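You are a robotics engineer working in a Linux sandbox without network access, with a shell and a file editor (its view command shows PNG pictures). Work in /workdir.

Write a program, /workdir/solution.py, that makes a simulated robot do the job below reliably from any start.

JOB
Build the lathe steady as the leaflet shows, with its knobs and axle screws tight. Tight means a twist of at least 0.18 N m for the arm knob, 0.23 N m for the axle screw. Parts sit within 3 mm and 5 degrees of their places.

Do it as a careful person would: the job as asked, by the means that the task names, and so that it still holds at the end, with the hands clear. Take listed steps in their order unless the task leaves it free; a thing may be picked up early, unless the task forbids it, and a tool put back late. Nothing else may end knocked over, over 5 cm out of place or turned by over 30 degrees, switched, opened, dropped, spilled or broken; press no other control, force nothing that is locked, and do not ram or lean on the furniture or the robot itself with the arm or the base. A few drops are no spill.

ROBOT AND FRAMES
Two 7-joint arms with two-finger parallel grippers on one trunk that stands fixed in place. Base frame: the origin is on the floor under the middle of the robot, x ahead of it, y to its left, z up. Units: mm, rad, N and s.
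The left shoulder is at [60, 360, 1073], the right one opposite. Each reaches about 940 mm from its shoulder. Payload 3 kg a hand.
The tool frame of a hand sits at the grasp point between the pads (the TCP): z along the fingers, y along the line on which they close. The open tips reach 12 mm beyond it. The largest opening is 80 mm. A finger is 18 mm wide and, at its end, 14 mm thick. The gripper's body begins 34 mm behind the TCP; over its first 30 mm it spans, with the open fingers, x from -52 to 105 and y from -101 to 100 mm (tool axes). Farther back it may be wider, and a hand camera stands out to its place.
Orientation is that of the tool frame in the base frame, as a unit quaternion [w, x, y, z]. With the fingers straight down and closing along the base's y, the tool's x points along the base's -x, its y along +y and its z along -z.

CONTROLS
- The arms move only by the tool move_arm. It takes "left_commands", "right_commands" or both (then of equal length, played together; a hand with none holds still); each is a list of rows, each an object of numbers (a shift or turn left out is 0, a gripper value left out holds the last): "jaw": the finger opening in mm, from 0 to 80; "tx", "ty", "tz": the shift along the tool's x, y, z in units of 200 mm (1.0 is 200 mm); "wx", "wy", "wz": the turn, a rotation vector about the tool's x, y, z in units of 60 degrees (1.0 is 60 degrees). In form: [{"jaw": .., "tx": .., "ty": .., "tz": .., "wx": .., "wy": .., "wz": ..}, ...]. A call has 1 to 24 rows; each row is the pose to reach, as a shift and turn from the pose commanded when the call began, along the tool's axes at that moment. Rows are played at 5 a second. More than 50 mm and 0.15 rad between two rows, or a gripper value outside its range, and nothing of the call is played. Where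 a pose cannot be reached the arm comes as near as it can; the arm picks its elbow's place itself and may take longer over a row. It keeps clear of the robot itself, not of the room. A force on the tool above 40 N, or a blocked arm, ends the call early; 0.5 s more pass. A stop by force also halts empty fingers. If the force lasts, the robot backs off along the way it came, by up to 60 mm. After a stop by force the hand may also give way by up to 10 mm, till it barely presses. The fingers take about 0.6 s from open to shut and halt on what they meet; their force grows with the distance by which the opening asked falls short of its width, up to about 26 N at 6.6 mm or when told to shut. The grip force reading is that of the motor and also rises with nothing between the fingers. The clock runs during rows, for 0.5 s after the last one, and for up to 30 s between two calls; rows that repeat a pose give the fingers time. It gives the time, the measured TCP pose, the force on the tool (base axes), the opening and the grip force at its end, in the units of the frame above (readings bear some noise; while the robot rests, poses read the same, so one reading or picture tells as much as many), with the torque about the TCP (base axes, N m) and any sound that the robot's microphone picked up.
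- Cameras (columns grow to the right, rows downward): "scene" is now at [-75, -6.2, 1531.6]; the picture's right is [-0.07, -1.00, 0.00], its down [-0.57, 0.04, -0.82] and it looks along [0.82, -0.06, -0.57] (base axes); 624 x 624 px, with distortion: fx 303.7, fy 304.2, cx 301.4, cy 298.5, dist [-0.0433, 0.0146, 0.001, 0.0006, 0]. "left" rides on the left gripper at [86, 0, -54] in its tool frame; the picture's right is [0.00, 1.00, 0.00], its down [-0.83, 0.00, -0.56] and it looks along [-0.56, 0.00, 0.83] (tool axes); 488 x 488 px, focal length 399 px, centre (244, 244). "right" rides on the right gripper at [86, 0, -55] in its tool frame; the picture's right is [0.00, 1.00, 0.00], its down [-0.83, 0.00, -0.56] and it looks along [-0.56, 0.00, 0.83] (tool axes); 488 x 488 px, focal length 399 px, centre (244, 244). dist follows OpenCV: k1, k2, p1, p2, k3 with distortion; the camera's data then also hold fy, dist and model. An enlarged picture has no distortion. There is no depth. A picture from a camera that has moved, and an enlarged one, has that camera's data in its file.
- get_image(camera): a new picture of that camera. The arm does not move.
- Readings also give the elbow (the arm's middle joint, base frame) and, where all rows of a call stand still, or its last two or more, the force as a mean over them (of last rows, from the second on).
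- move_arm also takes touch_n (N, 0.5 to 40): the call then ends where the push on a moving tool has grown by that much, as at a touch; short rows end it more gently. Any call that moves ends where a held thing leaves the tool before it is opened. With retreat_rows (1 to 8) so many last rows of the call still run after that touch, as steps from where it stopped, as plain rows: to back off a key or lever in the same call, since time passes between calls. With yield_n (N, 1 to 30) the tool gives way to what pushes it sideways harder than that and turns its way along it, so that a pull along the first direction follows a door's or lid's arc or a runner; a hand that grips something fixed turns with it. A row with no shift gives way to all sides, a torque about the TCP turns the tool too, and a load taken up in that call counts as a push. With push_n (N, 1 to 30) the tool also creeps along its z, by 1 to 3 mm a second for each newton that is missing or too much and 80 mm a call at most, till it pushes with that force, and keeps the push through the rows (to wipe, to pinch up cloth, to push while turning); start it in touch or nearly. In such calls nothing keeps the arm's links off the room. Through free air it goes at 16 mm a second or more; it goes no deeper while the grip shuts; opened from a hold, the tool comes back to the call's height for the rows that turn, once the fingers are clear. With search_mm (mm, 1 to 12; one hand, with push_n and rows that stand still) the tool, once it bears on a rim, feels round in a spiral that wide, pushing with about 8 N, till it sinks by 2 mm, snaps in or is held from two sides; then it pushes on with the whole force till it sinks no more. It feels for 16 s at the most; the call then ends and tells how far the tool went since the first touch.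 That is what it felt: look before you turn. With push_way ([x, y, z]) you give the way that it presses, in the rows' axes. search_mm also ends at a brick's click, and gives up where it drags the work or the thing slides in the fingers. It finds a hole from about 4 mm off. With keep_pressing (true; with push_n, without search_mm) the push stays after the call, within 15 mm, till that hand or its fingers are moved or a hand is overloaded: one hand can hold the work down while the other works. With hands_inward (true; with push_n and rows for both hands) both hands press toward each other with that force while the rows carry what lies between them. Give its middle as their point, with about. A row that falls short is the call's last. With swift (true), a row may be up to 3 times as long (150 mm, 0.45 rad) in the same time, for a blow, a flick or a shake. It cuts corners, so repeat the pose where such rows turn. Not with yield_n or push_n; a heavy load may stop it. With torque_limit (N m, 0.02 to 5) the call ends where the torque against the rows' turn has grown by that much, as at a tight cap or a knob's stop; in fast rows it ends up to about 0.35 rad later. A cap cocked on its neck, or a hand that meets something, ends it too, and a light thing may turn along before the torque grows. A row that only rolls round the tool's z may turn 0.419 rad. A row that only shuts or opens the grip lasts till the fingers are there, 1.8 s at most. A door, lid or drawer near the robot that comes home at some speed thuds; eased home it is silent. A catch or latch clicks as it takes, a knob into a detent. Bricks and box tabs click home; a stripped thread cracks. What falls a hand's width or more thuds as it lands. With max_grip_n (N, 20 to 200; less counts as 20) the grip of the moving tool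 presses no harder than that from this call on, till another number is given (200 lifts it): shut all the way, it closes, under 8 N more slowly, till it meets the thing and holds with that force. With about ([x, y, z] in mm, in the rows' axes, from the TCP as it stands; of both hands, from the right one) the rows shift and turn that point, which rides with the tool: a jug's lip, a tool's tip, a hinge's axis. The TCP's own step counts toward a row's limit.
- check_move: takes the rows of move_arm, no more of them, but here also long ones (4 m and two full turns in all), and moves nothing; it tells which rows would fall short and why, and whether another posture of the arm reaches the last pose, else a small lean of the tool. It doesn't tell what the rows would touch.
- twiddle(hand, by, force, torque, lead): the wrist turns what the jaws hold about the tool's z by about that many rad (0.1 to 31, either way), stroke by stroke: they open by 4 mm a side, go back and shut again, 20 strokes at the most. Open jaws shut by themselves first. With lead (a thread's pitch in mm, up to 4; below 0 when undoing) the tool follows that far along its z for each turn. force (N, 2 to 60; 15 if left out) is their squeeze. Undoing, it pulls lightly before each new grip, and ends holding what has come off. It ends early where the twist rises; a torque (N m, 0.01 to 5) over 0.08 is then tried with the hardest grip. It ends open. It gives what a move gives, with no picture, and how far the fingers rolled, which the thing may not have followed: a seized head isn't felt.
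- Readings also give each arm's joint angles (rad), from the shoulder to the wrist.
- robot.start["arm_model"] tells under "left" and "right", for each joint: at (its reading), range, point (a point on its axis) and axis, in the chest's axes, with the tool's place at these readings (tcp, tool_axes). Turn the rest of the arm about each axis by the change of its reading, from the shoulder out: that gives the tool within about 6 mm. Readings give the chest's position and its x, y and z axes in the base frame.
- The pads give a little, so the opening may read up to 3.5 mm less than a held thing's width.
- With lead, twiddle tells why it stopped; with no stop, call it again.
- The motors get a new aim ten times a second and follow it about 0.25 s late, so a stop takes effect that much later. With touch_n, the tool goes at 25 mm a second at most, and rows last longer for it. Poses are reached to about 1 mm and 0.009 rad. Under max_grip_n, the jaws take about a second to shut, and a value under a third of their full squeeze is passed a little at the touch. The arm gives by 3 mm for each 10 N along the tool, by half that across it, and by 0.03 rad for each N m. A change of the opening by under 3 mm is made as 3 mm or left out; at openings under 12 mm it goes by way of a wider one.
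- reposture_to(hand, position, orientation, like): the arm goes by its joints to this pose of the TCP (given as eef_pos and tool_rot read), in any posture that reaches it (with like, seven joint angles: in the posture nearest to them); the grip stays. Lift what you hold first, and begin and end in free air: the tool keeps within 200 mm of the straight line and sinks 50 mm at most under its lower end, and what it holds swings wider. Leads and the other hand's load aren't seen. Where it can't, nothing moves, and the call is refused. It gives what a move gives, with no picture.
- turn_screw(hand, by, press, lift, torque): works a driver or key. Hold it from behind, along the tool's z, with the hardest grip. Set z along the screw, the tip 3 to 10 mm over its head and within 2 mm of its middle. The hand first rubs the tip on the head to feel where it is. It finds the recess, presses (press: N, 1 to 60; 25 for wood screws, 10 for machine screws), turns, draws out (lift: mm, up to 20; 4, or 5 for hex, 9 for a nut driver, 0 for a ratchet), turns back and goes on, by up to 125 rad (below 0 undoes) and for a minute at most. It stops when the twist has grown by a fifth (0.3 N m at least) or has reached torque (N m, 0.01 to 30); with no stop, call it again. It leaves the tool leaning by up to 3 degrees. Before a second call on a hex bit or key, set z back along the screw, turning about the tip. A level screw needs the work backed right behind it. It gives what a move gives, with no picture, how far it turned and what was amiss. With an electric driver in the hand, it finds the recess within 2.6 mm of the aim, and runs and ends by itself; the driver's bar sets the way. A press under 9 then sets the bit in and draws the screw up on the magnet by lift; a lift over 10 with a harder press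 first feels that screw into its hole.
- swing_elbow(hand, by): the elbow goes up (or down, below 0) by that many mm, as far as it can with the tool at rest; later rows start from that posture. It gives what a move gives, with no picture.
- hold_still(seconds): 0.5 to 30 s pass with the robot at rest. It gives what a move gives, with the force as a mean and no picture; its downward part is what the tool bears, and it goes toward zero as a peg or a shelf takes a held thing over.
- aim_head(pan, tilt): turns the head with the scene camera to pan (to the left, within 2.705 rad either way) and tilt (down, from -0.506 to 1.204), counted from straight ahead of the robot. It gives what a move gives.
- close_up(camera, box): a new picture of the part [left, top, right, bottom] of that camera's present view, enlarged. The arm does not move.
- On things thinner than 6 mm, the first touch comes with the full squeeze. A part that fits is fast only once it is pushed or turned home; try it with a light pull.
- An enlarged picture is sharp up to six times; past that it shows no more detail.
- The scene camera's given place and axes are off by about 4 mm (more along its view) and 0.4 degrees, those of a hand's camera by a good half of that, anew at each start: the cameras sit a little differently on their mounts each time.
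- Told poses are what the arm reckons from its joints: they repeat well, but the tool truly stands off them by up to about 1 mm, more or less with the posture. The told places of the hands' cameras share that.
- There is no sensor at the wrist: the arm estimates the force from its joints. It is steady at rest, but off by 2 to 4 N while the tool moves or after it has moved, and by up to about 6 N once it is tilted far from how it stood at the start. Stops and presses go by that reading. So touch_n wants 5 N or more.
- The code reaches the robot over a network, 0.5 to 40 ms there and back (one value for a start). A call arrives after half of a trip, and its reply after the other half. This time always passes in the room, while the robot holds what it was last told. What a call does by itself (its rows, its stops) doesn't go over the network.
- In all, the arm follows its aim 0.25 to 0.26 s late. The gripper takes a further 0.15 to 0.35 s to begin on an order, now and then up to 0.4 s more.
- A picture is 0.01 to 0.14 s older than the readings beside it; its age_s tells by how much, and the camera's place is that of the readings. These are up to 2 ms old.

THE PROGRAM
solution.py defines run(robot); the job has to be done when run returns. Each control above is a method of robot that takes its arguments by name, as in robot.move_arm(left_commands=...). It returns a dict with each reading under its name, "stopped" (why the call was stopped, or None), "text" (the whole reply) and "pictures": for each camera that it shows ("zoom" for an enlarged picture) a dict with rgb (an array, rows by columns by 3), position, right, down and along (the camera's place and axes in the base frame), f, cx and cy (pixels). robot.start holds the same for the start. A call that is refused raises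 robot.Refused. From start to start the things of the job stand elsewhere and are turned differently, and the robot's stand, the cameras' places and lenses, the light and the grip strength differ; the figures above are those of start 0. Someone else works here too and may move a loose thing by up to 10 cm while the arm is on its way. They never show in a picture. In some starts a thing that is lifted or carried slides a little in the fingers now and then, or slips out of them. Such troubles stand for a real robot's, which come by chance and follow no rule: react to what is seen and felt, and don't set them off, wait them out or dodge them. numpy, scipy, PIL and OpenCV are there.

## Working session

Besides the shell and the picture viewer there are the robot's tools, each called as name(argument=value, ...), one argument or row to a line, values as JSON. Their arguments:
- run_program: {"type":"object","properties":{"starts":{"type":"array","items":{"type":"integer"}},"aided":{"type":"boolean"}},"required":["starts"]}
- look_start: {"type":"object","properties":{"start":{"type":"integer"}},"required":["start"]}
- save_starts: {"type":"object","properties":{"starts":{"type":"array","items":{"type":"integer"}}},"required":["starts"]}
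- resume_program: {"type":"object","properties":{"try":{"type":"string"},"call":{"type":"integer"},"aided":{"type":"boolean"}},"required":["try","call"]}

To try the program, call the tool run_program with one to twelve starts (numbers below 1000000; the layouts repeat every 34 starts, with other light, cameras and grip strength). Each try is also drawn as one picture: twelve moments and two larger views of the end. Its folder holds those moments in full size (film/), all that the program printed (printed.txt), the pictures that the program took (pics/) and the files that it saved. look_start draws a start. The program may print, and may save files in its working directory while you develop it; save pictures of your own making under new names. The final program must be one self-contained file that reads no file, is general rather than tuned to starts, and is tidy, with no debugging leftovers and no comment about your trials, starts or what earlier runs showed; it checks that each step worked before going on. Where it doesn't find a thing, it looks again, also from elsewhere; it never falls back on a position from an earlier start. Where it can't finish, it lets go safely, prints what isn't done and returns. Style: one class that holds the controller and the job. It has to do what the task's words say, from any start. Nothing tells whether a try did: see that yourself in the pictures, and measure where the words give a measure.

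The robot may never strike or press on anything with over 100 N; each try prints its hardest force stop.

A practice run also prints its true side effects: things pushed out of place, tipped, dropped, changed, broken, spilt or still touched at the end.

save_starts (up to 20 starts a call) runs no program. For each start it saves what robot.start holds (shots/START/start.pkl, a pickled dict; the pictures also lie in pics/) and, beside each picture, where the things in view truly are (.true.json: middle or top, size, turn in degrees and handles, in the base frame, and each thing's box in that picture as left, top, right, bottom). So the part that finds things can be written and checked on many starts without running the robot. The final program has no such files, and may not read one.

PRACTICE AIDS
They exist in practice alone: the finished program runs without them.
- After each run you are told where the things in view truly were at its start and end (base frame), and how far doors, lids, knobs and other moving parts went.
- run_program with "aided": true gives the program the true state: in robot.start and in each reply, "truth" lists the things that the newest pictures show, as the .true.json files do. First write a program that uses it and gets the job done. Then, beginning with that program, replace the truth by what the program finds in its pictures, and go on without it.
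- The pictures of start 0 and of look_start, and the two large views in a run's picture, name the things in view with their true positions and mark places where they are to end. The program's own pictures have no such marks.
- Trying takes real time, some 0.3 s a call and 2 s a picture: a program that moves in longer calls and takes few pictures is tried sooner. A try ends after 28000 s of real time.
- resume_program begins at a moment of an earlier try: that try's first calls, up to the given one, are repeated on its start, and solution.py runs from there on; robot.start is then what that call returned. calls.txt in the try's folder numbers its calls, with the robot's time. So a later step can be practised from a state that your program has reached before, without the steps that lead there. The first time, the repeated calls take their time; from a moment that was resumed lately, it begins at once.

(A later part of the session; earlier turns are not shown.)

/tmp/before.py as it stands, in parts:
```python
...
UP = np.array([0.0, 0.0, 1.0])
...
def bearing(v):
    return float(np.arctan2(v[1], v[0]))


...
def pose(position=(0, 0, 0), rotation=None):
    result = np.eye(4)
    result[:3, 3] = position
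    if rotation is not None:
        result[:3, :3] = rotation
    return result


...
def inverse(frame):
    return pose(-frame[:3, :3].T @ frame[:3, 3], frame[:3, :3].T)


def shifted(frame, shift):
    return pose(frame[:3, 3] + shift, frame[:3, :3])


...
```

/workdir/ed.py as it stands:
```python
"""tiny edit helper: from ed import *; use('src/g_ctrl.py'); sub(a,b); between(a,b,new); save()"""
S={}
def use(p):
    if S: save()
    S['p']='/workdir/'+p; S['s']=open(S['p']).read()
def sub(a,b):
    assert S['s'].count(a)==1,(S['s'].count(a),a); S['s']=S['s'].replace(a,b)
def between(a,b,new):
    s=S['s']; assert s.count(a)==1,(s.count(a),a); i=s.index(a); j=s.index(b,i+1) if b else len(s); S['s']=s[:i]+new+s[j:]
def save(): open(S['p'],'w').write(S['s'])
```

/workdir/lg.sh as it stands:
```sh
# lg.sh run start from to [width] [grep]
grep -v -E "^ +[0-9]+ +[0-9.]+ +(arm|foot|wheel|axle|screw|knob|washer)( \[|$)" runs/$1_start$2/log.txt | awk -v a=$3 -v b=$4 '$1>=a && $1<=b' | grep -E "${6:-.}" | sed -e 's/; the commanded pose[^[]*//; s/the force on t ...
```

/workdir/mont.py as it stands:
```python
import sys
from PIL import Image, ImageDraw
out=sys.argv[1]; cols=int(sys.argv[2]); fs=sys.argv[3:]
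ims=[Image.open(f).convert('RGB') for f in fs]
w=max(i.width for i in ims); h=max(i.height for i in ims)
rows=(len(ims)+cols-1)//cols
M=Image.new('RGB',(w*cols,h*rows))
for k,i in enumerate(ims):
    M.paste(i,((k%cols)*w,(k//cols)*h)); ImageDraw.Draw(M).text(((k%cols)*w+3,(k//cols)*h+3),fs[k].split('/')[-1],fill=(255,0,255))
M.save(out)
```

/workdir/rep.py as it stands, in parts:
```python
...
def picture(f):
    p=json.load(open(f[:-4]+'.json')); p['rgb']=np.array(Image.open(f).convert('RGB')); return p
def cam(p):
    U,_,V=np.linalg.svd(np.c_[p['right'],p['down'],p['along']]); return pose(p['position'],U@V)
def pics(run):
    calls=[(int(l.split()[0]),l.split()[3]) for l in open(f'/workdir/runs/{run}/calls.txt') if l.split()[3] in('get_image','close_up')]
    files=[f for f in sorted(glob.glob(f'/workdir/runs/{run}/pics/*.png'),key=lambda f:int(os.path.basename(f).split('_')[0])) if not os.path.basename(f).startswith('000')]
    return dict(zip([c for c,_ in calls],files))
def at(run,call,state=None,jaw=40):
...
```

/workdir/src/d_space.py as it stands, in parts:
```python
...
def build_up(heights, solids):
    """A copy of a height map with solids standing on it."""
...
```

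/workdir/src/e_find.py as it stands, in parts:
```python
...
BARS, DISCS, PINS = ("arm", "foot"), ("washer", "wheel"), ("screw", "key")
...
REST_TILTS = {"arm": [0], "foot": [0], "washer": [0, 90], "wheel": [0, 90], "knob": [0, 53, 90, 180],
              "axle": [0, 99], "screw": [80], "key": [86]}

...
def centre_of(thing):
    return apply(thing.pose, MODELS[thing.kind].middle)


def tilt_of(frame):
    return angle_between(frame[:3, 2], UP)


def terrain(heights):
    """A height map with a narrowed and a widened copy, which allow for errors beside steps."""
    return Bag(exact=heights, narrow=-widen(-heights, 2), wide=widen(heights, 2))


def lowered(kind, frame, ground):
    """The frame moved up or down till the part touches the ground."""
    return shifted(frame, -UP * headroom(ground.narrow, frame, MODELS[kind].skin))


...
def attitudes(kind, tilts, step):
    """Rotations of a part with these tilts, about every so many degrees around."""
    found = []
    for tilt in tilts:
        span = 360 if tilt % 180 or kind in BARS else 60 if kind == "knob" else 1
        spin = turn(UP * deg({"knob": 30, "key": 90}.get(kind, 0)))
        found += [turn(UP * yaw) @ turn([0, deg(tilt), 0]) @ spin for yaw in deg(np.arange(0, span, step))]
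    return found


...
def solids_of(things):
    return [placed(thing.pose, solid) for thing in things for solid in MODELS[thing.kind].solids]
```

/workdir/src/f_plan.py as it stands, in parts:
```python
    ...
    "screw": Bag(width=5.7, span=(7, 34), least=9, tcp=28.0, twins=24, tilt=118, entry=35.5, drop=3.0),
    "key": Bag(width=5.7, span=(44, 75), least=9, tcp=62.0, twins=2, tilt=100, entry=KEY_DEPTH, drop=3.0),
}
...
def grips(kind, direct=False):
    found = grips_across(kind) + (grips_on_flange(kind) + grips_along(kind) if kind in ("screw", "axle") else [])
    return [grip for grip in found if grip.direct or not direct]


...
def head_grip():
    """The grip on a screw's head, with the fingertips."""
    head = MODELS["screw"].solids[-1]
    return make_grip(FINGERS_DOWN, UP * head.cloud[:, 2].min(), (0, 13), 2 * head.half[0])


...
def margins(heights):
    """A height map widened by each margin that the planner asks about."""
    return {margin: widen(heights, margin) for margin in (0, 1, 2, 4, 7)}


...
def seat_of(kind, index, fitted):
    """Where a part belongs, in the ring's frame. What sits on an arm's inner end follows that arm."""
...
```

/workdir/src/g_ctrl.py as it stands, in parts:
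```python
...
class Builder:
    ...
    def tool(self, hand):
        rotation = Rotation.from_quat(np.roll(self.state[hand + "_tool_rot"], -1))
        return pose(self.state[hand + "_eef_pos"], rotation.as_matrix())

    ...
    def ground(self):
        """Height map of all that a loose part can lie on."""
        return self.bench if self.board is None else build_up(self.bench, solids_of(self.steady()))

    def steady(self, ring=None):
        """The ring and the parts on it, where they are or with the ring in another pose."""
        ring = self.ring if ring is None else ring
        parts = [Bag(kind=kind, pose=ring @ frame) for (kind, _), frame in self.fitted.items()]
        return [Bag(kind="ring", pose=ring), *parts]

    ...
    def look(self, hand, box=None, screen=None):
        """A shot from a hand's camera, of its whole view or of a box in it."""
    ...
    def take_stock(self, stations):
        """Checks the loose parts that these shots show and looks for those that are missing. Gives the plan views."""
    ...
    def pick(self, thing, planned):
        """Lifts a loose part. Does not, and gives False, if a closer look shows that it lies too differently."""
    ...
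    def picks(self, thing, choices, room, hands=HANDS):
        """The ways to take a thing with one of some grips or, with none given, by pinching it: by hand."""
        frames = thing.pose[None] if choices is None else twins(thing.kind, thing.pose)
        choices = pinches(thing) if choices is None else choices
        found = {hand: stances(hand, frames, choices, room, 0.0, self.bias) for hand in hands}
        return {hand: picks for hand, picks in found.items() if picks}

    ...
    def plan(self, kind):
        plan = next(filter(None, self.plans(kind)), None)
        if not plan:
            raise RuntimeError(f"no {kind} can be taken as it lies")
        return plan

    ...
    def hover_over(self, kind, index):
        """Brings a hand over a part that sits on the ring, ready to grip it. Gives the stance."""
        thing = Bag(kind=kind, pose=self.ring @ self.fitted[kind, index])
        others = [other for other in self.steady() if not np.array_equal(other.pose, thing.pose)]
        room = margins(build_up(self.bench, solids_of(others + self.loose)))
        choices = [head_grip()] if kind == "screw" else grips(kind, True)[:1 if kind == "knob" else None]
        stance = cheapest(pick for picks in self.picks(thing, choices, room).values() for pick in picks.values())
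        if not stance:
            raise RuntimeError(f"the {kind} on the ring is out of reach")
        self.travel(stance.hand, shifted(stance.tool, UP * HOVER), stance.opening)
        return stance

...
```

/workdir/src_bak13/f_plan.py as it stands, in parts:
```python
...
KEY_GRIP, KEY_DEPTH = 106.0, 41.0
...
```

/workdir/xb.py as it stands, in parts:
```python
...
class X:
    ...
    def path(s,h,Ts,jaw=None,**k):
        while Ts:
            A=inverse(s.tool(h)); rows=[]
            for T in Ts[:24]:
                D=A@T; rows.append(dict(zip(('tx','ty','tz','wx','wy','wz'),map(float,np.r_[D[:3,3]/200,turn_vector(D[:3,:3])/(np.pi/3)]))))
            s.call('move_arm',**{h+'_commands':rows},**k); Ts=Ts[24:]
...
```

```bash
cd /workdir && cat rep.py; ls runs/036_start22/state*.pkl | tr '\n' ' ' | sed 's/runs\/036_start22\///g'; ./lg.sh 036 22 421 540 200 '!!|centre|tighten|fit regroup|arm1' | head -30; n=$(grep '!!' runs/036_start22/log.txt | grep screw | head -1 | awk '{print $1}'); ./lg.sh 036 22 $((n-12)) $((n+50)) 230 | head -40
```

```text
# replay of a real run's pictures: b = at(run, call) -> Builder with the last saved state <= call, whose look() gives that call's picture
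exec(open('/workdir/dev.py').read())
import pickle
np.set_printoptions(precision=2, suppress=True, linewidth=200)
def picture(f):
    p=json.load(open(f[:-4]+'.json')); p['rgb']=np.array(Image.open(f).convert('RGB')); return p
def cam(p):
    U,_,V=np.linalg.svd(np.c_[p['right'],p['down'],p['along']]); return pose(p['position'],U@V)
def pics(run):
    calls=[(int(l.split()[0]),l.split()[3]) for l in open(f'/workdir/runs/{run}/calls.txt') if l.split()[3] in('get_image','close_up')]
    files=[f for f in sorted(glob.glob(f'/workdir/runs/{run}/pics/*.png'),key=lambda f:int(os.path.basename(f).split('_')[0])) if not os.path.basename(f).startswith('000')]
    return dict(zip([c for c,_ in calls],files))
def at(run,call,state=None,jaw=40):
    b=Builder.__new__(Builder); b.resets=[]; b.phantoms=[]
    for f in sorted(glob.glob(f'/workdir/runs/{run}/state*.pkl')):
        if int(f[-8:-4])<=(state or call):
            s=pickle.load(open(f,'rb')); bench=s.pop('bench'); vars(b).update(s)
            if bench is not None: b.bench=bench.astype(np.float32)
    f=pics(run)[call]; b.hand='left' if 'left' in os.path.basename(f) else 'right'; p=picture(f)
    T=cam(p)@inverse(pose([86,0,-54.5],np.array([[0,1,0],[-.829,0,-.559],[-.559,0,.829]]).T))
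    b.tool=lambda hand:T; b.jaw=lambda hand:jaw
    b.call=lambda *a,**k:{'pictures':{'left':p,'right':p,'zoom':p}}
    return b
def survey(run, first=18, state=None):
    """the Builder after the survey, and the stations of tiles"""
    P=pics(run); calls=[c for c in P if c>=first and 'zoom' in P[c]][:24]
    b=at(run,calls[0],state or int(sorted(glob.glob(f'/workdir/runs/{run}/state*.pkl'))[0][-8:-4])); tiles=[]
    starts={h:picture(f'/workdir/runs/{run}/pics/000_{h}.png') for h in HANDS}
    for k,c in enumerate(calls):
        hand=STATIONS[k//4][0]; p=picture(P[c])
        T=cam(p)@inverse(pose([86,0,-54.5],np.array([[0,1,0],[-.829,0,-.559],[-.559,0,.829]]).T))
        b.tool=lambda hand:T; b.jaw=lambda hand:80; b.call=lambda *a,**k:{'pictures':{'zoom':p}}
        tiles.append(b.look(hand,[0,0,1,1]))
    return b,[tiles[i:i+4] for i in range(0,24,4)]
state0051.pkl state0112.pkl state0130.pkl state0148.pkl state0182.pkl state0198.pkl state0214.pkl state0234.pkl state0252.pkl state0308.pkl state0326.pkl state0387.pkl state0421.pkl state0577.pkl state0597.pkl state0615.pkl state0649.pkl state0667.pkl state0684.pkl state0714.pkl state0749.pkl state0795.pkl state0838.pkl state0883.pkl state0961.pkl state1006.pkl state1023.pkl state1054.pkl state1072.pkl state1083.pkl  421 802.2 arm1 True at [-1.59 -0.75] yaw -0.0 hole [-1.59 -0.73] 0.77/432 0.81/194 0.82/193 0.66/201
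 421 802.2 >centre_arm 1
 421 802.2 !! centre_arm RuntimeError('the arm on the ring is out of reach') 
 442 832.0 fit regroup d [0.58 0.37 0. ] r [-0. -0. 0.3] match 0.81/4338
 442 832.0 >centre_arm 1
 442 832.0 !! centre_arm RuntimeError('the arm on the ring is out of reach') 
 463 865.0 fit regroup d [-0.07 -0.09 0. ] r [-0. -0. -0.] match 0.79/4364
 463 865.0 >centre_arm 1
 463 865.0 !! centre_arm RuntimeError('the arm on the ring is out of reach') 
 484 898.1 fit regroup d [-0.06 0.17 0. ] r [-0. -0. 0.] match 0.78/4358
 484 898.1 >centre_arm 1
 484 898.1 !! centre_arm RuntimeError('the arm on the ring is out of reach') 
 505 931.5 fit regroup d [-0.01 0.22 0. ] r [-0. -0. -0.] match 0.73/4350
 505 931.5 >centre_arm 1
 505 931.5 !! centre_arm RuntimeError('the arm on the ring is out of reach') 
 526 964.5 fit regroup d [ 0.23 -0.17 0. ] r [-0. -0. -0.1] match 0.79/4297
 526 964.5 >tighten_knob 1
 528 974.2 arm1 True at [ 0.25 -0.38] yaw -0.2 hole [ 0.25 -0.22] 0.61/427 0.93/230 0.71/224 0.69/226
 883 1610.1 fit sight_ring d [ 0.31 -0.44 0.05] r [-0.2] match 0.72/910 of 72 72 65 69 48
 883 1610.1 fit seat_in d [ 0.2 -0.13 0. ] r [ 0. -0. -0.] match 0.67/245
 883 1610.1 fit see_seated d [-0.25 0.35 0.35] r [-0.3] match 0.70/62 of 
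 883 1610.1 >add screw
 883 1610.1 <plan PLAN idx None cost 21.0 | screw [ 741.9 -445.8 766. ] tilt104.1>-52 yaw-163.2 m0.80 | pick right [ 751.9 -459. 776.2] yaw126 lean14>-53 g(14, 0)[-11.6 -7.6 13.5] open22 | put right [ 692.1 -371. 769.8] yaw86 lean
 887 1624.7 seen screw [ 742.2 -449. 766.4] tilt104.4>-51 yaw-174.1 m0.62 d [ 0.67 -2.83 0.26]
 890 1629.7 lower right off [-0.05 0.3 0.33] rot 0.1 F [0.9, -0.6, 0.9] str 590
 891 1631.0 shut 0.0
 892 1632.5 !! pick RuntimeError('the screw is not in the fingers') 
 892 1632.5 >regroup
 913 1662.2 fit fit_board d [0.67 1.03 0. ] r [-0. 0. 0.] match 0.89/1926
 913 1662.2 fit regroup d [ 0.12 -0.02 0. ] r [-0. -0. 0.] match 0.74/4522
 913 1662.2 fit_key [ 865.2 -437. 753. ] tilt2.3>-103 yaw90.8 match 0.87/370
 913 1662.2 stock: ring [ 724.3 -175.1 749.2] tilt0.0>157 yaw-67.1 key [ 865.2 -437. 753. ] tilt2.3>-103 yaw90.8 missing {}
 913 1662.2 key
 913 1662.2 >add screw
 913 1662.2 <plan PLAN idx None cost 15.2 | screw [ 738.5 -450.6 764.4] tilt101.4>-53 yaw168.1 m0.81 | pick right [ 746. -464.6 771.5] yaw-54 lean23>95 g(81, 0)[-10.3 0. 14.1] open13 | put right [ 688.3 -376.4 766.8] yaw-30 lean1>
 916 1678.9 seen screw [ 737.3 -451.7 764.4] tilt100.9>-53 yaw-163.3 m0.81 d [-1.12 -1.15 0.15]
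 919 1684.2 * {'touch_n': 10.0} [ 744.7 -465.5 773.1] yaw-54 lean23>94 F [0.7, -0.8, 2.3] Tz 0.14 w 13.3 row 6: TOUCH
 919 1684.2 lower right off [-0.15 0.2 1.5 ] rot 0.3 F [0.7, -0.8, 2.3] str 639
 920 1685.6 shut 3.3
 921 1687.7 <pick True 
 923 1689.6 fit see_held d [ 0.74 0.03 -0.28] r [-0. 0.3 0.2] match 0.90/21 of 
 926 1694.6 lower right off [-0.43 0. 0.47] rot 0.3 F [-1.5, 0.2, 1.7] str 546
 928 1698.0 <plan PLAN idx 2 cost 5.8 | screw [ 677.5 -370.4 751.2] tilt79.9>-29 yaw-29.0 m0.81 | pick right [ 697.4 -381.8 763.9] yaw150 lean16>150 g(-63, 0)[ 8.5 0. 24.8] open21 | put right [ 684. -161.1 819.3] yaw83 lean63>-96 
 931 1704.6 seen screw [ 680.2 -371.1 751.2] tilt78.3>-31 yaw-18.7 m0.85 d [ 2.37 -1.08 0.51]
 934 1709.6 lower right off [-0.2 -0.5 -0.31] rot 0.2 F [-0.3, 0.4, 1.1] str 609
 935 1710.9 shut 3.3
 936 1713.0 <pick True 
 936 1713.0 >mount 2
 938 1717.0 fit see_held d [ 1.39 0.03 -0.27] r [-0. 0.7 -0.1] match 0.68/79 of 
 939 1717.0 fit sight_ring d [1.51 0.62 0.02] r [0.1] match 0.72/627 of 72 72 67 47 46
 939 1717.0 fit seat_in d [-1.46 0.5 0. ] r [ 0. -0. -0.] match 0.93/15
 942 1723.9 * {'touch_n': 6.0} [ 685.1 -159.8 829.4] yaw83 lean62>-96 F [-0.2, 1.6, -0.1] Tz 0.21 w 3.7 row 4: TOUCH
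 942 1723.9 lower right off [-0.38 0.64 11.36] rot 0.3 F [-0.2, 1.6, -0.1] str 693
```

```bash
cd /workdir && cat dev.py | head -20; cat > /tmp/t.py <<'E'
exec(open('/workdir/rep.py').read())
b=at('036_start22',421)
b.flops=[]
for rise in (0,3,6.2):
  for index in range(3):
    f=dict(b.fitted)
    f['knob',index]=shifted(seat_of('knob',index,f),UP*rise)
    keep=b.fitted; b.fitted=f
    thing = Bag(kind='arm', pose=b.ring @ b.fitted['arm', index])
    others = [other for other in b.steady() if not np.array_equal(other.pose, thing.pose)]
    room = margins(build_up(b.bench, solids_of(others + b.loose)))
    P=b.picks(thing,grips('arm',True),room)
    print(rise,index,{h:[(p.grip.tool[:3,3].round(1).tolist(),round(p.cost,1)) for p in v.values()][:4] for h,v in P.items()})
    b.fitted=keep
print([g.tool[:3,3].round(1).tolist() for g in grips('arm',True)])
print([ (k,(f[2,3]).round(1)) for k,f in b.fitted.items()])
E
python3 /tmp/t.py
```

```text
import json, glob, sys, os
from PIL import Image
for f in sorted(glob.glob('/workdir/src/[a-g]_*.py')): exec(compile(open(f).read(),f,'exec'))
def load(f,fingers=True):
    p=json.load(open(f[:-4]+'.json')); rgb=np.array(Image.open(f).convert('RGB'))
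    A=np.c_[p['right'],p['down'],p['along']]; U,_,V=np.linalg.svd(A)
    s=Bag(frame=pose(p['position'],U@V),f=p['f'],centre=np.array([p['cx'],p['cy']])-0.5,image=rgb.astype(np.float32),size=np.array(rgb.shape[1::-1]),free=np.ones(rgb.shape[:2],np.uint8),screen=None,rgb=rgb,name=f)
    if fingers and 'zoom' not in f: s.free[345:,:112]=0; s.free[345:,385:]=0
    return s
def draw(shot,layers,frame,im=None,k=1,col=(255,0,255),cover=()):
    if im is None: im=cv2.resize(np.ascontiguousarray(shot.image.astype(np.uint8)),None,fx=k,fy=k,interpolation=cv2.INTER_CUBIC)
    P,N,D=outline(shot,layers,frame,3)
    for u in project(shot,apply(frame,P)):
        x,y=np.round((u+0.5)*k-0.5).astype(int); im[y:y+1+(k>1),x:x+1+(k>1)]=col
    return im
def sheet(ims,cols,out='/workdir/pics/m.png'):
    h=max(i.shape[0] for i in ims); w=max(i.shape[1] for i in ims); rows=-(-len(ims)//cols)
    M=np.zeros((rows*h,cols*w,3),np.uint8)
    for k,i in enumerate(ims): M[k//cols*h:k//cols*h+i.shape[0],k%cols*w:k%cols*w+i.shape[1]]=i
    Image.fromarray(M).save(out)
0 0 {'right': [([-16.0, 0.0, 18.2], np.float64(0.8)), ([-16.0, 0.0, 18.2], np.float64(0.8)), ([-16.0, 0.0, 16.7], np.float64(1.0)), ([-16.0, 0.0, 16.7], np.float64(1.1))]}
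0 1 {'right': [([-16.0, 0.0, 18.2], np.float64(0.5)), ([-16.0, 0.0, 16.7], np.float64(0.8)), ([0.0, 0.0, 18.2], np.float64(5.5)), ([0.0, 0.0, 16.7], np.float64(5.7))]}
0 2 {'left': [([-16.0, 0.0, 18.2], np.float64(5.2)), ([-16.0, 0.0, 18.2], np.float64(5.4)), ([-16.0, 0.0, 16.7], np.float64(5.5)), ([-16.0, 0.0, 16.7], np.float64(5.8))], 'right': [([-16.0, 0.0, 18.2], np.float64(1.1)), ([-16.0, 0.0, 16.7], np.float64(1.4)), ([-16.0, 0.0, 18.2], np.float64(1.4)), ([-16.0, 0.0, 16.7], np.float64(1.7))]}
3 0 {'right': [([-16.0, 0.0, 18.2], np.float64(1.3)), ([-16.0, 0.0, 18.2], np.float64(1.3)), ([-16.0, 0.0, 16.7], np.float64(1.5)), ([-16.0, 0.0, 16.7], np.float64(1.6))]}
3 1 {'right': [([-16.0, 0.0, 18.2], np.float64(1.0)), ([-16.0, 0.0, 16.7], np.float64(1.3)), ([0.0, 0.0, 18.2], np.float64(6.0)), ([0.0, 0.0, 16.7], np.float64(6.2))]}
3 2 {'left': [([-16.0, 0.0, 18.2], np.float64(5.7)), ([-16.0, 0.0, 18.2], np.float64(5.9)), ([-16.0, 0.0, 16.7], np.float64(6.0)), ([-16.0, 0.0, 16.7], np.float64(6.3))], 'right': [([-16.0, 0.0, 18.2], np.float64(1.6)), ([-16.0, 0.0, 16.7], np.float64(1.9)), ([-16.0, 0.0, 18.2], np.float64(1.9)), ([-16.0, 0.0, 16.7], np.float64(2.2))]}
6.2 0 {}
6.2 1 {'right': [([-16.0, 0.0, 18.2], np.float64(1.5)), ([0.0, 0.0, 18.2], np.float64(6.5))]}
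6.2 2 {'left': [([-16.0, 0.0, 18.2], np.float64(6.3)), ([-16.0, 0.0, 18.2], np.float64(6.5))], 'right': [([-16.0, 0.0, 18.2], np.float64(2.1)), ([-16.0, 0.0, 18.2], np.float64(2.5))]}
[[0.0, 0.0, 16.7], [0.0, 0.0, 18.2], [-16.0, 0.0, 16.7], [-16.0, 0.0, 18.2], [16.0, 0.0, 16.7], [16.0, 0.0, 18.2], [0.0, 0.0, 16.7], [0.0, 0.0, 18.2], [-16.0, 0.0, 16.7], [-16.0, 0.0, 18.2], [16.0, 0.0, 16.7], [16.0, 0.0, 18.2]]
[(('foot', 0), np.float64(18.0)), (('arm', 0), np.float64(18.0)), (('arm', 2), np.float64(18.2)), (('arm', 1), np.float64(18.1)), (('washer', 0), np.float64(30.0)), (('washer', 1), np.float64(30.0)), (('washer', 2), np.float64(30.0)), (('knob', 0), np.float64(38.5)), (('knob', 2), np.float64(38.4)), (('knob', 1), np.float64(45.4))]
```

```bash
cd /workdir && for f in runs/0{27,28,29,30,31,33,34,35,36}_*/log.txt; do [ -f $f ] || continue; s=$(awk '/>add|>tighten_screw|>slide_ring/{k=$3" "$4} /left the tool/{printf "%s@%s; ", k, $2}' $f); [ -n "$s" ] && echo "$(dirname $f | cut -c6-) $s"; done; grep -l -i -E "crack" runs/*/log.txt | head; grep -h -o -E "turned: [0-9.]+" runs/03[3-6]_*/log.txt | cut -d' ' -f2 | sort -n | tr '\n' ' '; echo; head -c 600 runs/036_start22/calls.txt; sed -n '400,402p' runs/036_start22/calls.txt | cut -c1-400; ls runs | grep 032; cat tails/keydrop.py | head -40
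```

```text
027_start17 >add arm@233.6; 
027_start18 >add arm@222.2; 
029_start36 >add arm@274.9; 
030_start43 >add knob@587.5; >add knob@587.5; >add knob@843.5; 
030_start70 >add arm@268.3; 
031_start39 >add axle@953.5; >add screw@1496.5; 
031_start44 >slide_ring [718.5@174.4; >add screw@1545.5; >add screw@1545.5; 
033_start45 >tighten_screw 0@1812.3; 
034_start69 >add screw@1899.3; >add screw@1899.3; 
035_start79 >tighten_screw 0@1777.8; 
0.0 0.0 0.0 0.0 0.0 0.07 0.07 0.07 0.07 0.07 0.07 0.07 0.07 0.087 0.087 0.087 0.087 0.087 0.087 0.087 0.087 0.087 0.087 0.087 0.087 0.087 0.087 0.087 0.087 0.087 0.332 0.332 0.332 0.332 0.332 0.332 0.349 0.349 0.349 0.349 0.349 0.349 0.349 0.367 0.367 0.541 0.855 0.873 1.972 3.595 3.683 3.857 5.288 7.732 12.497 
1 3.0 s move_arm
2 8.5 s move_arm
3 9.8 s move_arm
4 9.8 s get_image
5 15.4 s move_arm
6 18.7 s move_arm
7 18.7 s get_image
8 24.2 s move_arm
9 25.3 s move_arm
10 25.3 s get_image
11 29.4 s move_arm
12 33.0 s move_arm
13 33.0 s get_image
14 38.4 s move_arm
15 39.5 s move_arm
16 39.5 s get_image
17 42.4 s move_arm
18 42.4 s close_up
19 42.4 s close_up
20 42.4 s close_up
21 42.5 s close_up
22 44.4 s move_arm
23 44.4 s close_up
24 44.4 s close_up
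25 44.4 s close_up
26 44.5 s close_up
27 46.8 s move_arm
28 46.8 s close_up
29 46.8 s close_up
30 46.8 s close_up
31 46.9 s close_up
32 52.2 s move_arm
400 766.0 s move_arm
401 767.4 s move_arm
402 769.5 s move_arm
032_start68
032_start72
032_start74
032_start75

def build(self):
    self.persist(self.get_bearings)
    Builder.place_ring = lambda self: None
    rng = np.random.default_rng(int(abs(self.robot.start['left_eef_pos'][0]) * 10 + abs(self.ring[0, 3]) * 100))
    def fetch():
        if self.held and self.held.thing is self.key: self.return_key()
        elif not self.key.stowed: self.add('key')
    for trial in range(3):
        self.persist(self.take_key)
        if trial == 0:
            self.persist(fetch); self.persist(self.take_key)
        way = [[0, 0, 0], [-rng.uniform(0, 60), rng.uniform(60, 130), 0], [-rng.uniform(100, 180), rng.uniform(200, 330), 25]][trial]
        self.glide('right', shifted(self.tool('right'), np.array(way) + [-rng.uniform(2, 6), rng.uniform(-3, 3), 0]), settle=1)
        log('DROP', trial); self.set_jaw('right', 45); self.unsure = True
        self.feel_grip()
        self.persist(fetch)
        log('RESULT stowed', self.key.stowed, desc(self.key.pose))
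Builder.build = build
```

```bash
cd /workdir && cat > /tmp/e.py <<'E'
from ed import *
use('src/g_ctrl.py')
sub("""        choices = [head_grip()] if kind == "screw" else grips(kind, True)[:1 if kind == "knob" else None]
""", """        choices = [head_grip()] if kind == "screw" else grips(kind, True)[:1 if kind == "knob" else None]
        if kind == "arm" and ("knob", index) in self.fitted:  # the hand stays beside the knob
            choices = [grip for grip in grips(kind) if not grip.family[0] and -40 < grip.tool[0, 3] < -10]
""")
save()
E
PYTHONPATH=. python3 /tmp/e.py
sed -i "s/P=b.picks(thing,grips('arm',True),room)/P=b.picks(thing,[g for g in grips('arm') if not g.family[0] and -40<g.tool[0,3]<-10],room)/; s/round(p.cost,1)) for p in v.values()\]\[:4\]/float(round(p.cost,1))) for p in v.values()][:3]/" /tmp/t.py; python3 /tmp/t.py | head -9
for r in runs/032_*; do echo $r; grep -E "DROP|RESULT|key \[.*t[0-9]+ m|!!" $r/log.txt | cut -c1-130 | awk '{k=$3$4$5$6; if(k!=p)print; p=k}' | head -12; done
```

```text
0 0 {'right': [([-33.0, 0.0, 18.2], 0.3), ([-33.0, 0.0, 16.7], 0.3), ([-33.0, 0.0, 16.7], 0.3)]}
0 1 {'right': [([-33.0, 0.0, 18.2], 0.1), ([-33.0, 0.0, 16.7], 0.1), ([-16.0, 0.0, 18.2], 0.5)]}
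0 2 {'left': [([-16.0, 0.0, 18.2], 5.2), ([-16.0, 0.0, 18.2], 5.4), ([-16.0, 0.0, 16.7], 5.5)], 'right': [([-33.0, 0.0, 18.2], 0.4), ([-33.0, 0.0, 16.7], 0.5), ([-33.0, 0.0, 18.2], 0.8)]}
3 0 {'right': [([-33.0, 0.0, 18.2], 0.3), ([-33.0, 0.0, 16.7], 0.3), ([-33.0, 0.0, 16.7], 0.3)]}
3 1 {'right': [([-33.0, 0.0, 18.2], 0.1), ([-33.0, 0.0, 16.7], 0.1), ([-16.0, 0.0, 18.2], 1.0)]}
3 2 {'left': [([-16.0, 0.0, 18.2], 5.7), ([-16.0, 0.0, 18.2], 5.9), ([-16.0, 0.0, 16.7], 6.0)], 'right': [([-33.0, 0.0, 18.2], 0.4), ([-33.0, 0.0, 16.7], 0.5), ([-33.0, 0.0, 18.2], 0.8)]}
6.2 0 {'right': [([-33.0, 0.0, 18.2], 0.3), ([-33.0, 0.0, 16.7], 0.4), ([-33.0, 0.0, 18.2], 0.5)]}
6.2 1 {'right': [([-33.0, 0.0, 18.2], 0.2), ([-33.0, 0.0, 16.7], 0.5), ([-16.0, 0.0, 18.2], 1.5)]}
6.2 2 {'left': [([-16.0, 0.0, 18.2], 6.3), ([-16.0, 0.0, 18.2], 6.5)], 'right': [([-33.0, 0.0, 18.2], 0.4), ([-33.0, 0.0, 16.7], 0.5), ([-33.0, 0.0, 18.2], 0.9)]}
runs/032_start68
  82  136.2 DROP 0
 105  166.0      key [ 791 -350  772] t90 m0.77;
 220  336.6   !! return_key RuntimeError('the key would not go into its block') 
 248  379.3      key [ 791 -346  773] t91 m0.73;
 362  534.2   !! return_key RuntimeError('the key would not go into its block') 
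 389  574.4      key [ 796 -344  785] t102 m0.69;
 502  734.5   !! return_key RuntimeError('the key would not go into its block') 
 530  778.4      key [ 805 -348  785] t104 m0.68;
 550  827.1 RESULT stowed True [ 865.7 -340.7  752.9] tilt0.6>86 yaw-70.0
 559  843.7 DROP 1
 693 1052.1  !! add RuntimeError('no key is in sight') 
runs/032_start72
  77  135.3 DROP 0
  99  163.3      key [ 691 -427  766] t86 m0.43;
 103  189.0   !! pick RuntimeError('the key is not where it was') 
 126  221.9      key [ 690 -454  766] t85 m0.36;
 137  259.3   !! pick RuntimeError('the key is not in the fingers') 
 159  290.5      key [ 691 -455  766] t85 m0.37;
 168  323.7   !! pick RuntimeError('the hand was stopped on its way down to the key') 
 190  355.6      key [ 784 -444  771] t90 m0.52;
 304  508.5   !! return_key RuntimeError('the key would not go into its block') 
 333  550.8      key [ 692 -456  765] t75 m0.36;
 344  585.1   !! pick RuntimeError('the key is not in the fingers') 
 367  617.4      key [ 786 -444  768] t90 m0.50;
runs/032_start74
  81  130.5 DROP 0
 103  159.5      key [ 811 -338  794] t103 m0.47;
 141  228.3      key [ 816 -339  780] t104 m0.57;
 174  311.5 RESULT stowed True [ 864.5 -340.6  752.9] tilt0.2>-82 yaw-44.6
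 183  327.2 DROP 1
 207  358.8      key [ 797 -265  759] t82 m0.70;
 225  404.6 RESULT stowed True [ 864.5 -340.6  752.9] tilt1.5>150 yaw-38.5
 234  420.7 DROP 2
 257  450.2      key [ 693 -157  784] t106 m0.56;
 277  504.6 RESULT stowed True [ 864.4 -340.2  753. ] tilt0.6>48 yaw-70.8
runs/032_start75
  75  130.8 DROP 0
  98  160.3      key [ 709 -420  780] t86 m0.35;
 102  192.0   !! pick RuntimeError('the key is not where it was') 
 129  223.0      key [ 711 -421  775] t110 m0.72;
 137  264.0   !! pick RuntimeError('the key did not come away') 
 204  338.0      key [ 682 -416  781] t86 m0.38;
 208  373.8   !! pick RuntimeError('the key is not where it was') 
 236  409.2      key [ 681 -436  771] t90 m0.39;
 366  613.9   !! return_key RuntimeError('the key would not go into its block') 
 401  666.2      key [ 632 -526  746] t86 m0.70;
 513  830.5   !! return_key RuntimeError('the key would not go into its block') 
 548  882.9      key [ 631 -528  751] t90 m0.69;
```

```bash
cd /workdir && ./lg.sh 032 68 555 600 200 | head -12; python3 - <<'E'
exec(open('/workdir/rep.py').read())
P=pics('032_start68'); print([(c,os.path.basename(f)) for c,f in P.items() if 559<c<600])
E
grep -n -i "key" mock.py | cut -c1-170 | head -20
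```

```text
 556 838.7 lower right off [ 0.1 0.37 -0.5 ] rot 0.5 F [-0.1, 1.2, 0.7] str 709
 557 840.1 shut 19.6
 559 843.7 DROP 1
 561 846.0 >regroup
 581 871.6 fit fit_board d [-0.01 -0.15 0. ] r [-0. 0. 0.3] match 0.88/1956
 581 871.6 fit regroup d [ 0. -0.26 -0. ] r [ 0. -0. -0.1] match 0.76/2658
 581 871.6 fit_key [ 864.6 -340.7 751. ] tilt3.9>33 yaw-90.6 match 0.28/391
 581 871.6 stock: ring [755.1 -62.5 749. ] tilt0.0>-135 yaw-90.1 key [ 865.8 -340.7 752.1] tilt1.0>69 yaw-69.6 missing {'key': 1}
 581 871.6 key
 581 871.6 >add key
 600 908.0 * swing_elbow {'by': 300} [ 705.6 364.8 1118.7] yaw-179 lean34>0 F [-1.5, -3.5, -0.5] Tz 0.62 w 79.8 None ['left hand out of reach, approached as far as the arm can: row 1']
[(565, '614_zoom.png'), (566, '615_zoom.png'), (567, '616_zoom.png'), (568, '617_zoom.png'), (573, '622_zoom.png'), (574, '623_zoom.png'), (575, '624_zoom.png'), (576, '625_zoom.png'), (578, '627_zoom.png'), (579, '628_zoom.png'), (580, '629_zoom.png'), (581, '630_zoom.png'), (586, '636_zoom.png'), (587, '637_zoom.png'), (588, '638_zoom.png'), (589, '639_zoom.png'), (591, '641_zoom.png'), (592, '642_zoom.png'), (593, '643_zoom.png'), (594, '644_zoom.png'), (596, '646_zoom.png'), (597, '647_zoom.png'), (598, '648_zoom.png'), (599, '649_zoom.png')]
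7:COL=dict(board=[(108,116,116),(228,205,180),(228,205,180)],ring=[(238,222,205),(135,98,85),(190,190,190)],arm=[(232,165,135)],foot=[(228,200,140)],washer=[(240,240,240)
12:        s.board=S.board; s.ring=S.ring; s.key=S.key; s.things=[*S.things,S.key]; s.t=0; s.rng=np.random.default_rng(0)
34:        for _,P,col in sorted(items,key=lambda i:i[0]):
53:        tip=s.key.pose[:3,3]; t=min([t for t in s.things if t.kind=='screw'],key=lambda t:np.linalg.norm(apply(t.pose,UP*42)-tip)); log('MOCK tip',tip-apply(t.pose,UP*
56:    def seats(s,kind): return [s.ring.pose@seat_of(kind,i,{}) for i in range(COUNTS[kind]) if kind!='key']
60:        if t.kind=='key' and np.hypot(*(t.pose-key_stand(s.board,0))[:2,3])<6 and t.pose[2,3]<770: t.pose=key_stand(s.board,bearing(t.pose[:3,0])); log('MOCK key home'
61:        if t.kind=='key' and tilt_of(t.pose)<.5: t.pose=centred('key',centre_of(t),attitudes('key',[86],30)[s.rng.integers(12)])
73:            F=A@pose([200*r.get(a,0) for a in ROW_KEYS[:3]],turn([deg(60)*r.get(a,0) for a in ROW_KEYS[3:]])); D=inverse(last)@F; w=turn_vector(D[:3,:3])
```

```bash
cd /workdir && cd runs/032_start68/pics && python3 /workdir/mont.py /workdir/pics/m.png 4 622_zoom.png 623_zoom.png 627_zoom.png 628_zoom.png 624_zoom.png 625_zoom.png 629_zoom.png 630_zoom.png; cd /workdir; sed -n '8,20p;56,100p' mock.py | cut -c1-260
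```

```text
def pad_edges(shot,mount): return []
class Robot:
    class Refused(Exception): pass
    def __init__(s,S):
        s.board=S.board; s.ring=S.ring; s.key=S.key; s.things=[*S.things,S.key]; s.t=0; s.rng=np.random.default_rng(0)
        s.T={'left':tool_pose([585,112,1073],0),'right':tool_pose([526,-287,994],0)}; s.jaw={h:80. for h in HANDS}; s.held={h:None for h in HANDS}; s.on={}
        s.bench=bench_of(s.board); s.start=s.reply(); s.start['pictures']={h:s.render(h) for h in HANDS}
    def reply(s,stopped=None,**k):
        r=dict(t=s.t,stopped=stopped,text='',**k)
        for h in HANDS:
            r[h+'_eef_pos']=s.T[h][:3,3].round(1).tolist(); r[h+'_tool_rot']=np.roll(Rotation.from_matrix(s.T[h][:3,:3]).as_quat(),1).round(4).tolist()
            r[h+'_gripper_width']=s.jaw[h]; r[h+'_joint angles']=[0]*6+[float(posture(h,s.T[h])[2])]; r[h+'_wrist_force']=[0,0,0]
        return r
    def seats(s,kind): return [s.ring.pose@seat_of(kind,i,{}) for i in range(COUNTS[kind]) if kind!='key']
    def drop(s,h):
        if not s.held[h]: return
        t=s.held[h][0]; s.held[h]=None
        if t.kind=='key' and np.hypot(*(t.pose-key_stand(s.board,0))[:2,3])<6 and t.pose[2,3]<770: t.pose=key_stand(s.board,bearing(t.pose[:3,0])); log('MOCK key home'); return
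        if t.kind=='key' and tilt_of(t.pose)<.5: t.pose=centred('key',centre_of(t),attitudes('key',[86],30)[s.rng.integers(12)])
        if t.kind=='ring': log('MOCK drop',t.kind,desc(t.pose)); return
        for F in s.seats(t.kind):
            e=(t.pose-F)[:3,3]
            if np.hypot(*e[:2])<3 and e[2]<HOLDS[t.kind].entry:
                if t.kind!='knob' and e[2]>4: log('MOCK seat',t.kind,e,'tilt %.1f'%np.degrees(tilt_of(t.pose)))
                t.pose=shifted(nearest_twin(t.kind,F,t.pose) if t.kind!='knob' else level_pose(F[:3,3],bearing(t.pose[:3,0])),UP*(max(0,e[2]) if t.kind=='knob' else np.clip(e[2],0,THREAD_START.get(t.kind,0)))); s.on[id(t)]=(t,inverse(s.ring.pose)@t.pose); retu
        F=t.pose; t.pose=lowered(t.kind,levelled(t.kind,F),terrain(s.bench)); log('MOCK rest',t.kind,'fall %.1f'%(F-t.pose)[2,3],'tilt %.1f'%np.degrees(tilt_of(F)))
    def move_arm(s,left_commands=None,right_commands=None,**k):
        h,rows=('left',left_commands) if left_commands else ('right',right_commands); assert 0<len(rows)<=24
        import json; json.dumps([rows,k]); A=last=s.T[h]; frames=[]
        for r in rows:
            F=A@pose([200*r.get(a,0) for a in ROW_KEYS[:3]],turn([deg(60)*r.get(a,0) for a in ROW_KEYS[3:]])); D=inverse(last)@F; w=turn_vector(D[:3,:3])
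            if np.linalg.norm(D[:3,3])>50 or np.linalg.norm(w)>(.419 if np.hypot(*w[:2])<1e-6 else .15) or not 0<=r.get('jaw',0)<=80: raise s.Refused('row too long %s %s'%(D[:3,3],w))
            frames.append(F); last=F
        busy=[x[0] for x in s.held.values() if x]; busy+=[u for u,_ in s.on.values()] if any(b is s.ring for b in busy) else []; H=build_up(s.bench,solids_of([t for t in [s.ring,*s.things] if not any(t is b for b in busy)])); hit=0; stop=None
        for r,F in zip(rows,frames):
            s.t+=.2; st,bend,q,tw=posture(h,F)
            if st>719.4 or tw>2.5 and bend>.45 or abs(q-posture(h,s.T[h])[2])>3 or abs(q-ROLL_MIDDLE)>ROLL_RANGE: log('MOCK UNREACHABLE',tdesc(F),st,q,tw)
            step=(F-s.T[h])[:3,3]; s.T[h]=F
            if s.jaw[h]==0 and abs(step[2])<.3 and 0<np.linalg.norm(step)<5:
                for t in s.things:
                    if headroom(build_up(np.zeros(MAP_SIZE,np.float32),solids_of([t])),F,fingers(0,0))<-1: t.pose=shifted(t.pose,step*[1,1,0]); t.pose=lowered(t.kind,t.pose,terrain(s.bench)); log('MOCK pushed',t.kind,centre_of(t))
                continue
            if s.held[h]:
                t,G=s.held[h]; t.pose=F@G
                if t.kind=='ring':
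                    for u,Q in s.on.values(): u.pose=t.pose@Q
                if t.kind=='knob' and 'torque_limit' in k and t.pose[2,3]<s.ring.pose[2,3]+39.05: stop='the torque grew'; break
            if r.get('jaw',1)>0 and 'jaw' in r: s.drop(h); s.jaw[h]=r['jaw']
            elif 'jaw' in r and s.jaw[h]==0: pass
            elif 'jaw' in r and not s.held[h]:
                w=s.jaw[h]/2; s.jaw[h]=0.
                for t in [*s.things,s.ring]:
                    P=apply(inverse(F)@t.pose,np.vstack([skin(q,1.5) for q in MODELS[t.kind].solids])); P=P[(np.abs(P[:,0])<8.4)&(P[:,2]<11.5)&(P[:,2]>-6)&(np.abs(P[:,1])<w)]
                    if len(P) and np.ptp(P[:,1])>2:
                        G=inverse(F)@t.pose
                        if t.kind!='ring': G[1,3]-=(P[:,1].max()+P[:,1].min())/2
                        s.held[h]=(t,G); s.jaw[h]=(58 if t.kind=='ring' else round(np.ptp(P[:,1]),1))-1; s.on.pop(id(t),0); break
                continue
```

View /workdir/pics/m.png

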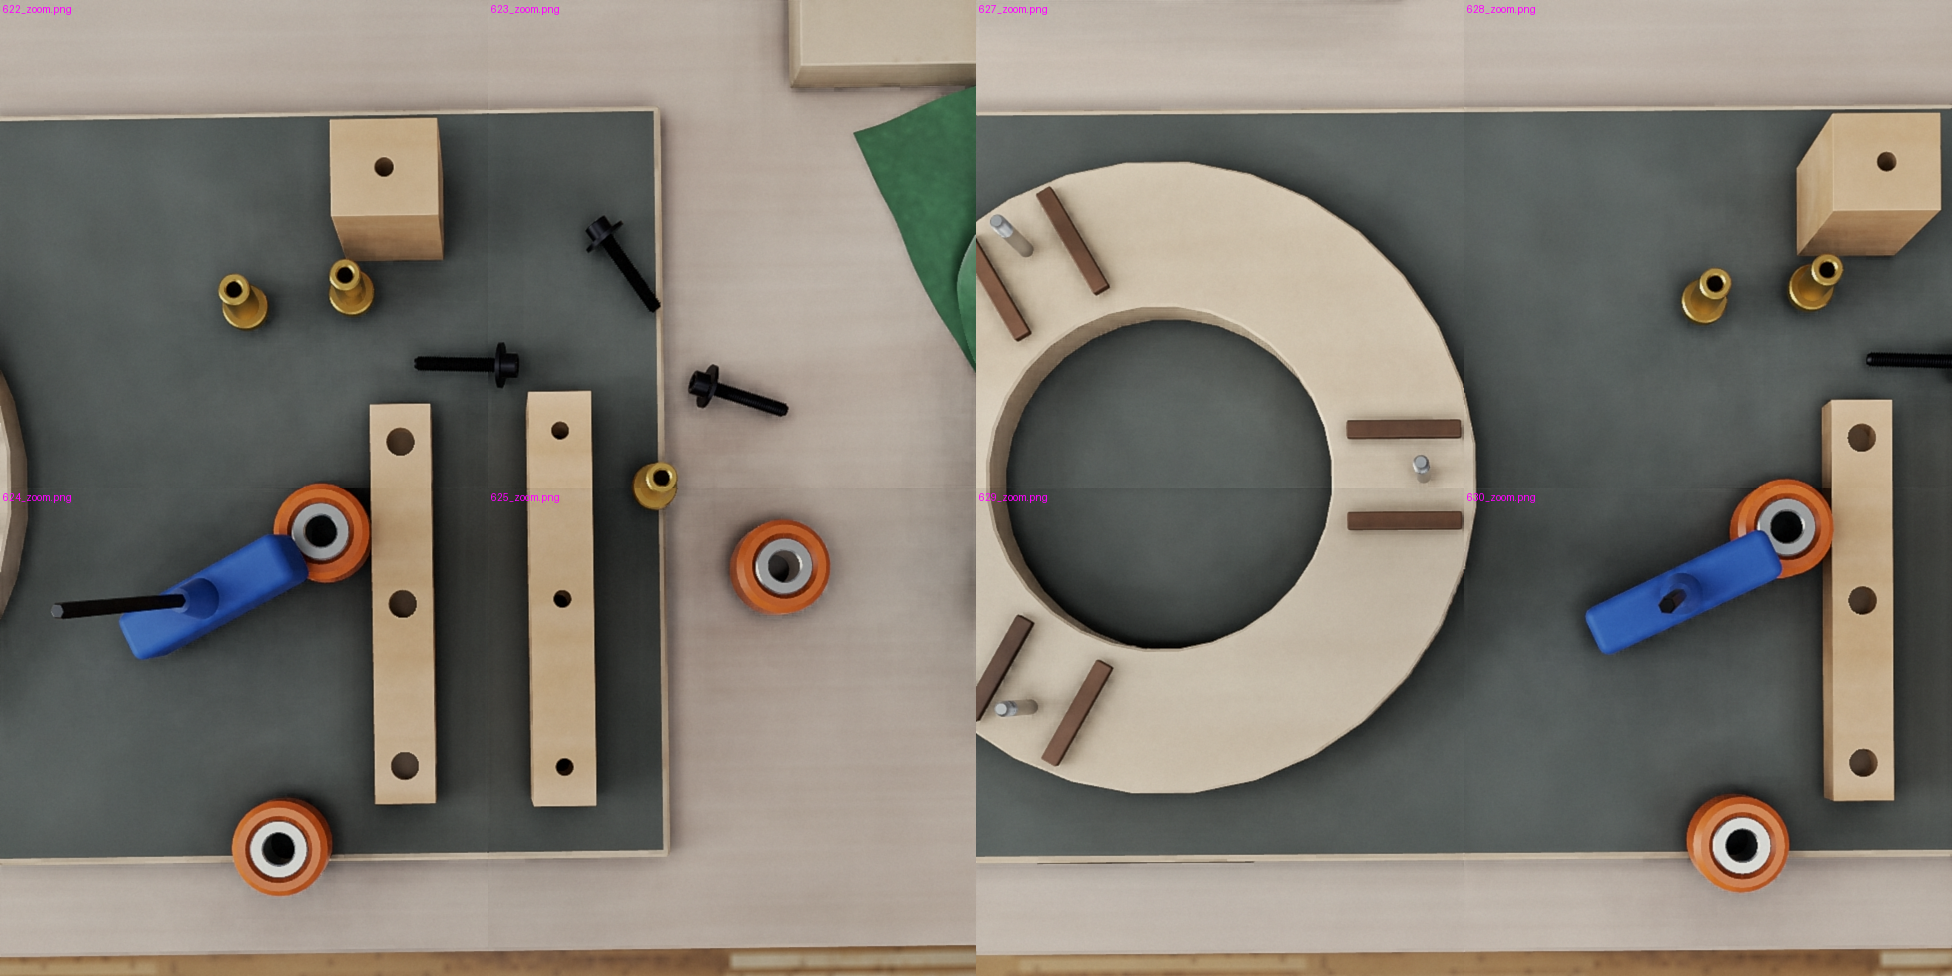

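```bash
cd /workdir && cp -r src /tmp/src_pre && cat > /tmp/e.py <<'E'
from ed import *
use('src/e_find.py')
sub('"key": [86]}', '"key": [86, 180]}')
sub('''span = 360 if tilt % 180 or kind in BARS else 60 if kind == "knob" else 1''', '''span = 360 if tilt % 180 or kind in BARS else {"knob": 60, "key": 180}.get(kind, 1)''')
save()
use('src/f_plan.py')
sub('twins=2, tilt=100, entry=KEY_DEPTH', 'twins=2, tilt=136, entry=KEY_DEPTH')
save()
E
PYTHONPATH=. python3 /tmp/e.py; cat > /tmp/t2.py <<'E'
exec(open('/workdir/rep.py').read())
import time
run='032_start68'; P=pics(run); b=at(run,565,559); b.flops=[]; b.held=None; b.key.stowed=False
tiles=[]
for c in [565,566,567,568,573,574,575,576,578,579,580,581]:
    p=picture(P[c]); hand='left' if c<570 else 'right'
    T=cam(p)@inverse(pose([86,0,-54.5],np.array([[0,1,0],[-.829,0,-.559],[-.559,0,.829]]).T))
    b.tool=lambda hand:T; b.jaw=lambda hand:80; b.call=lambda *a,**k:{'pictures':{'zoom':p}}
    tiles.append(b.look(hand,[0,0,1,1]))
b.take_stock([tiles[i:i+4] for i in (0,4,8)])
for t in b.loose:
    if t.kind=='key': print(centre_of(t),np.degrees(tilt_of(t.pose)),np.degrees(bearing(t.pose[:3,0])),t.merit); key=t
b.loose=[t for t in b.loose if t.kind=='key']
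for k in range(4):
    t0=time.time(); plan=b.plan('key'); print(plan.index, time.time()-t0, plan.cost, plan.pick.grip.family, plan.pick.grip.tool[:3,3], plan.pick.tool[:3,3], plan.pick.tool[:3,2], plan.put.tool[:3,3], plan.put.tool[:3,2])
    if plan.index is not None: break
    key.pose=lowered('key',plan.put.tool@plan.put.grip.part,terrain(b.ground()))
E
python3 /tmp/t2.py
```

```text
[ 700.82 -254.26  813.63] 164.94114687244323 115.26282934024003 0.5650735402107239
None 7.939753293991089 9.684890664477443 (7, 0) [-26.5   -0.01  99.29] [ 716.33 -287.39  779.68] [-0.05  0.11 -0.99] [ 688.59 -241.86  766.71] [-0.33 -0.18 -0.93]
None 0.6719942092895508 10.678773179960427 (108, 90) [-0.    7.42 60.09] [ 661.92 -248.68  802.91] [ 0.48 -0.82 -0.31] [ 664.35 -252.88  767.05] [-0.19  0.32 -0.93]
0 0.07914018630981445 7.428518602556846 (-72, 90) [ 0.   -7.42 61.91] [ 663.44 -251.31  764.18] [ 0.12 -0.21 -0.97] [ 860.51 -345.19  814.92] [ 0.67  0.68 -0.31]
```

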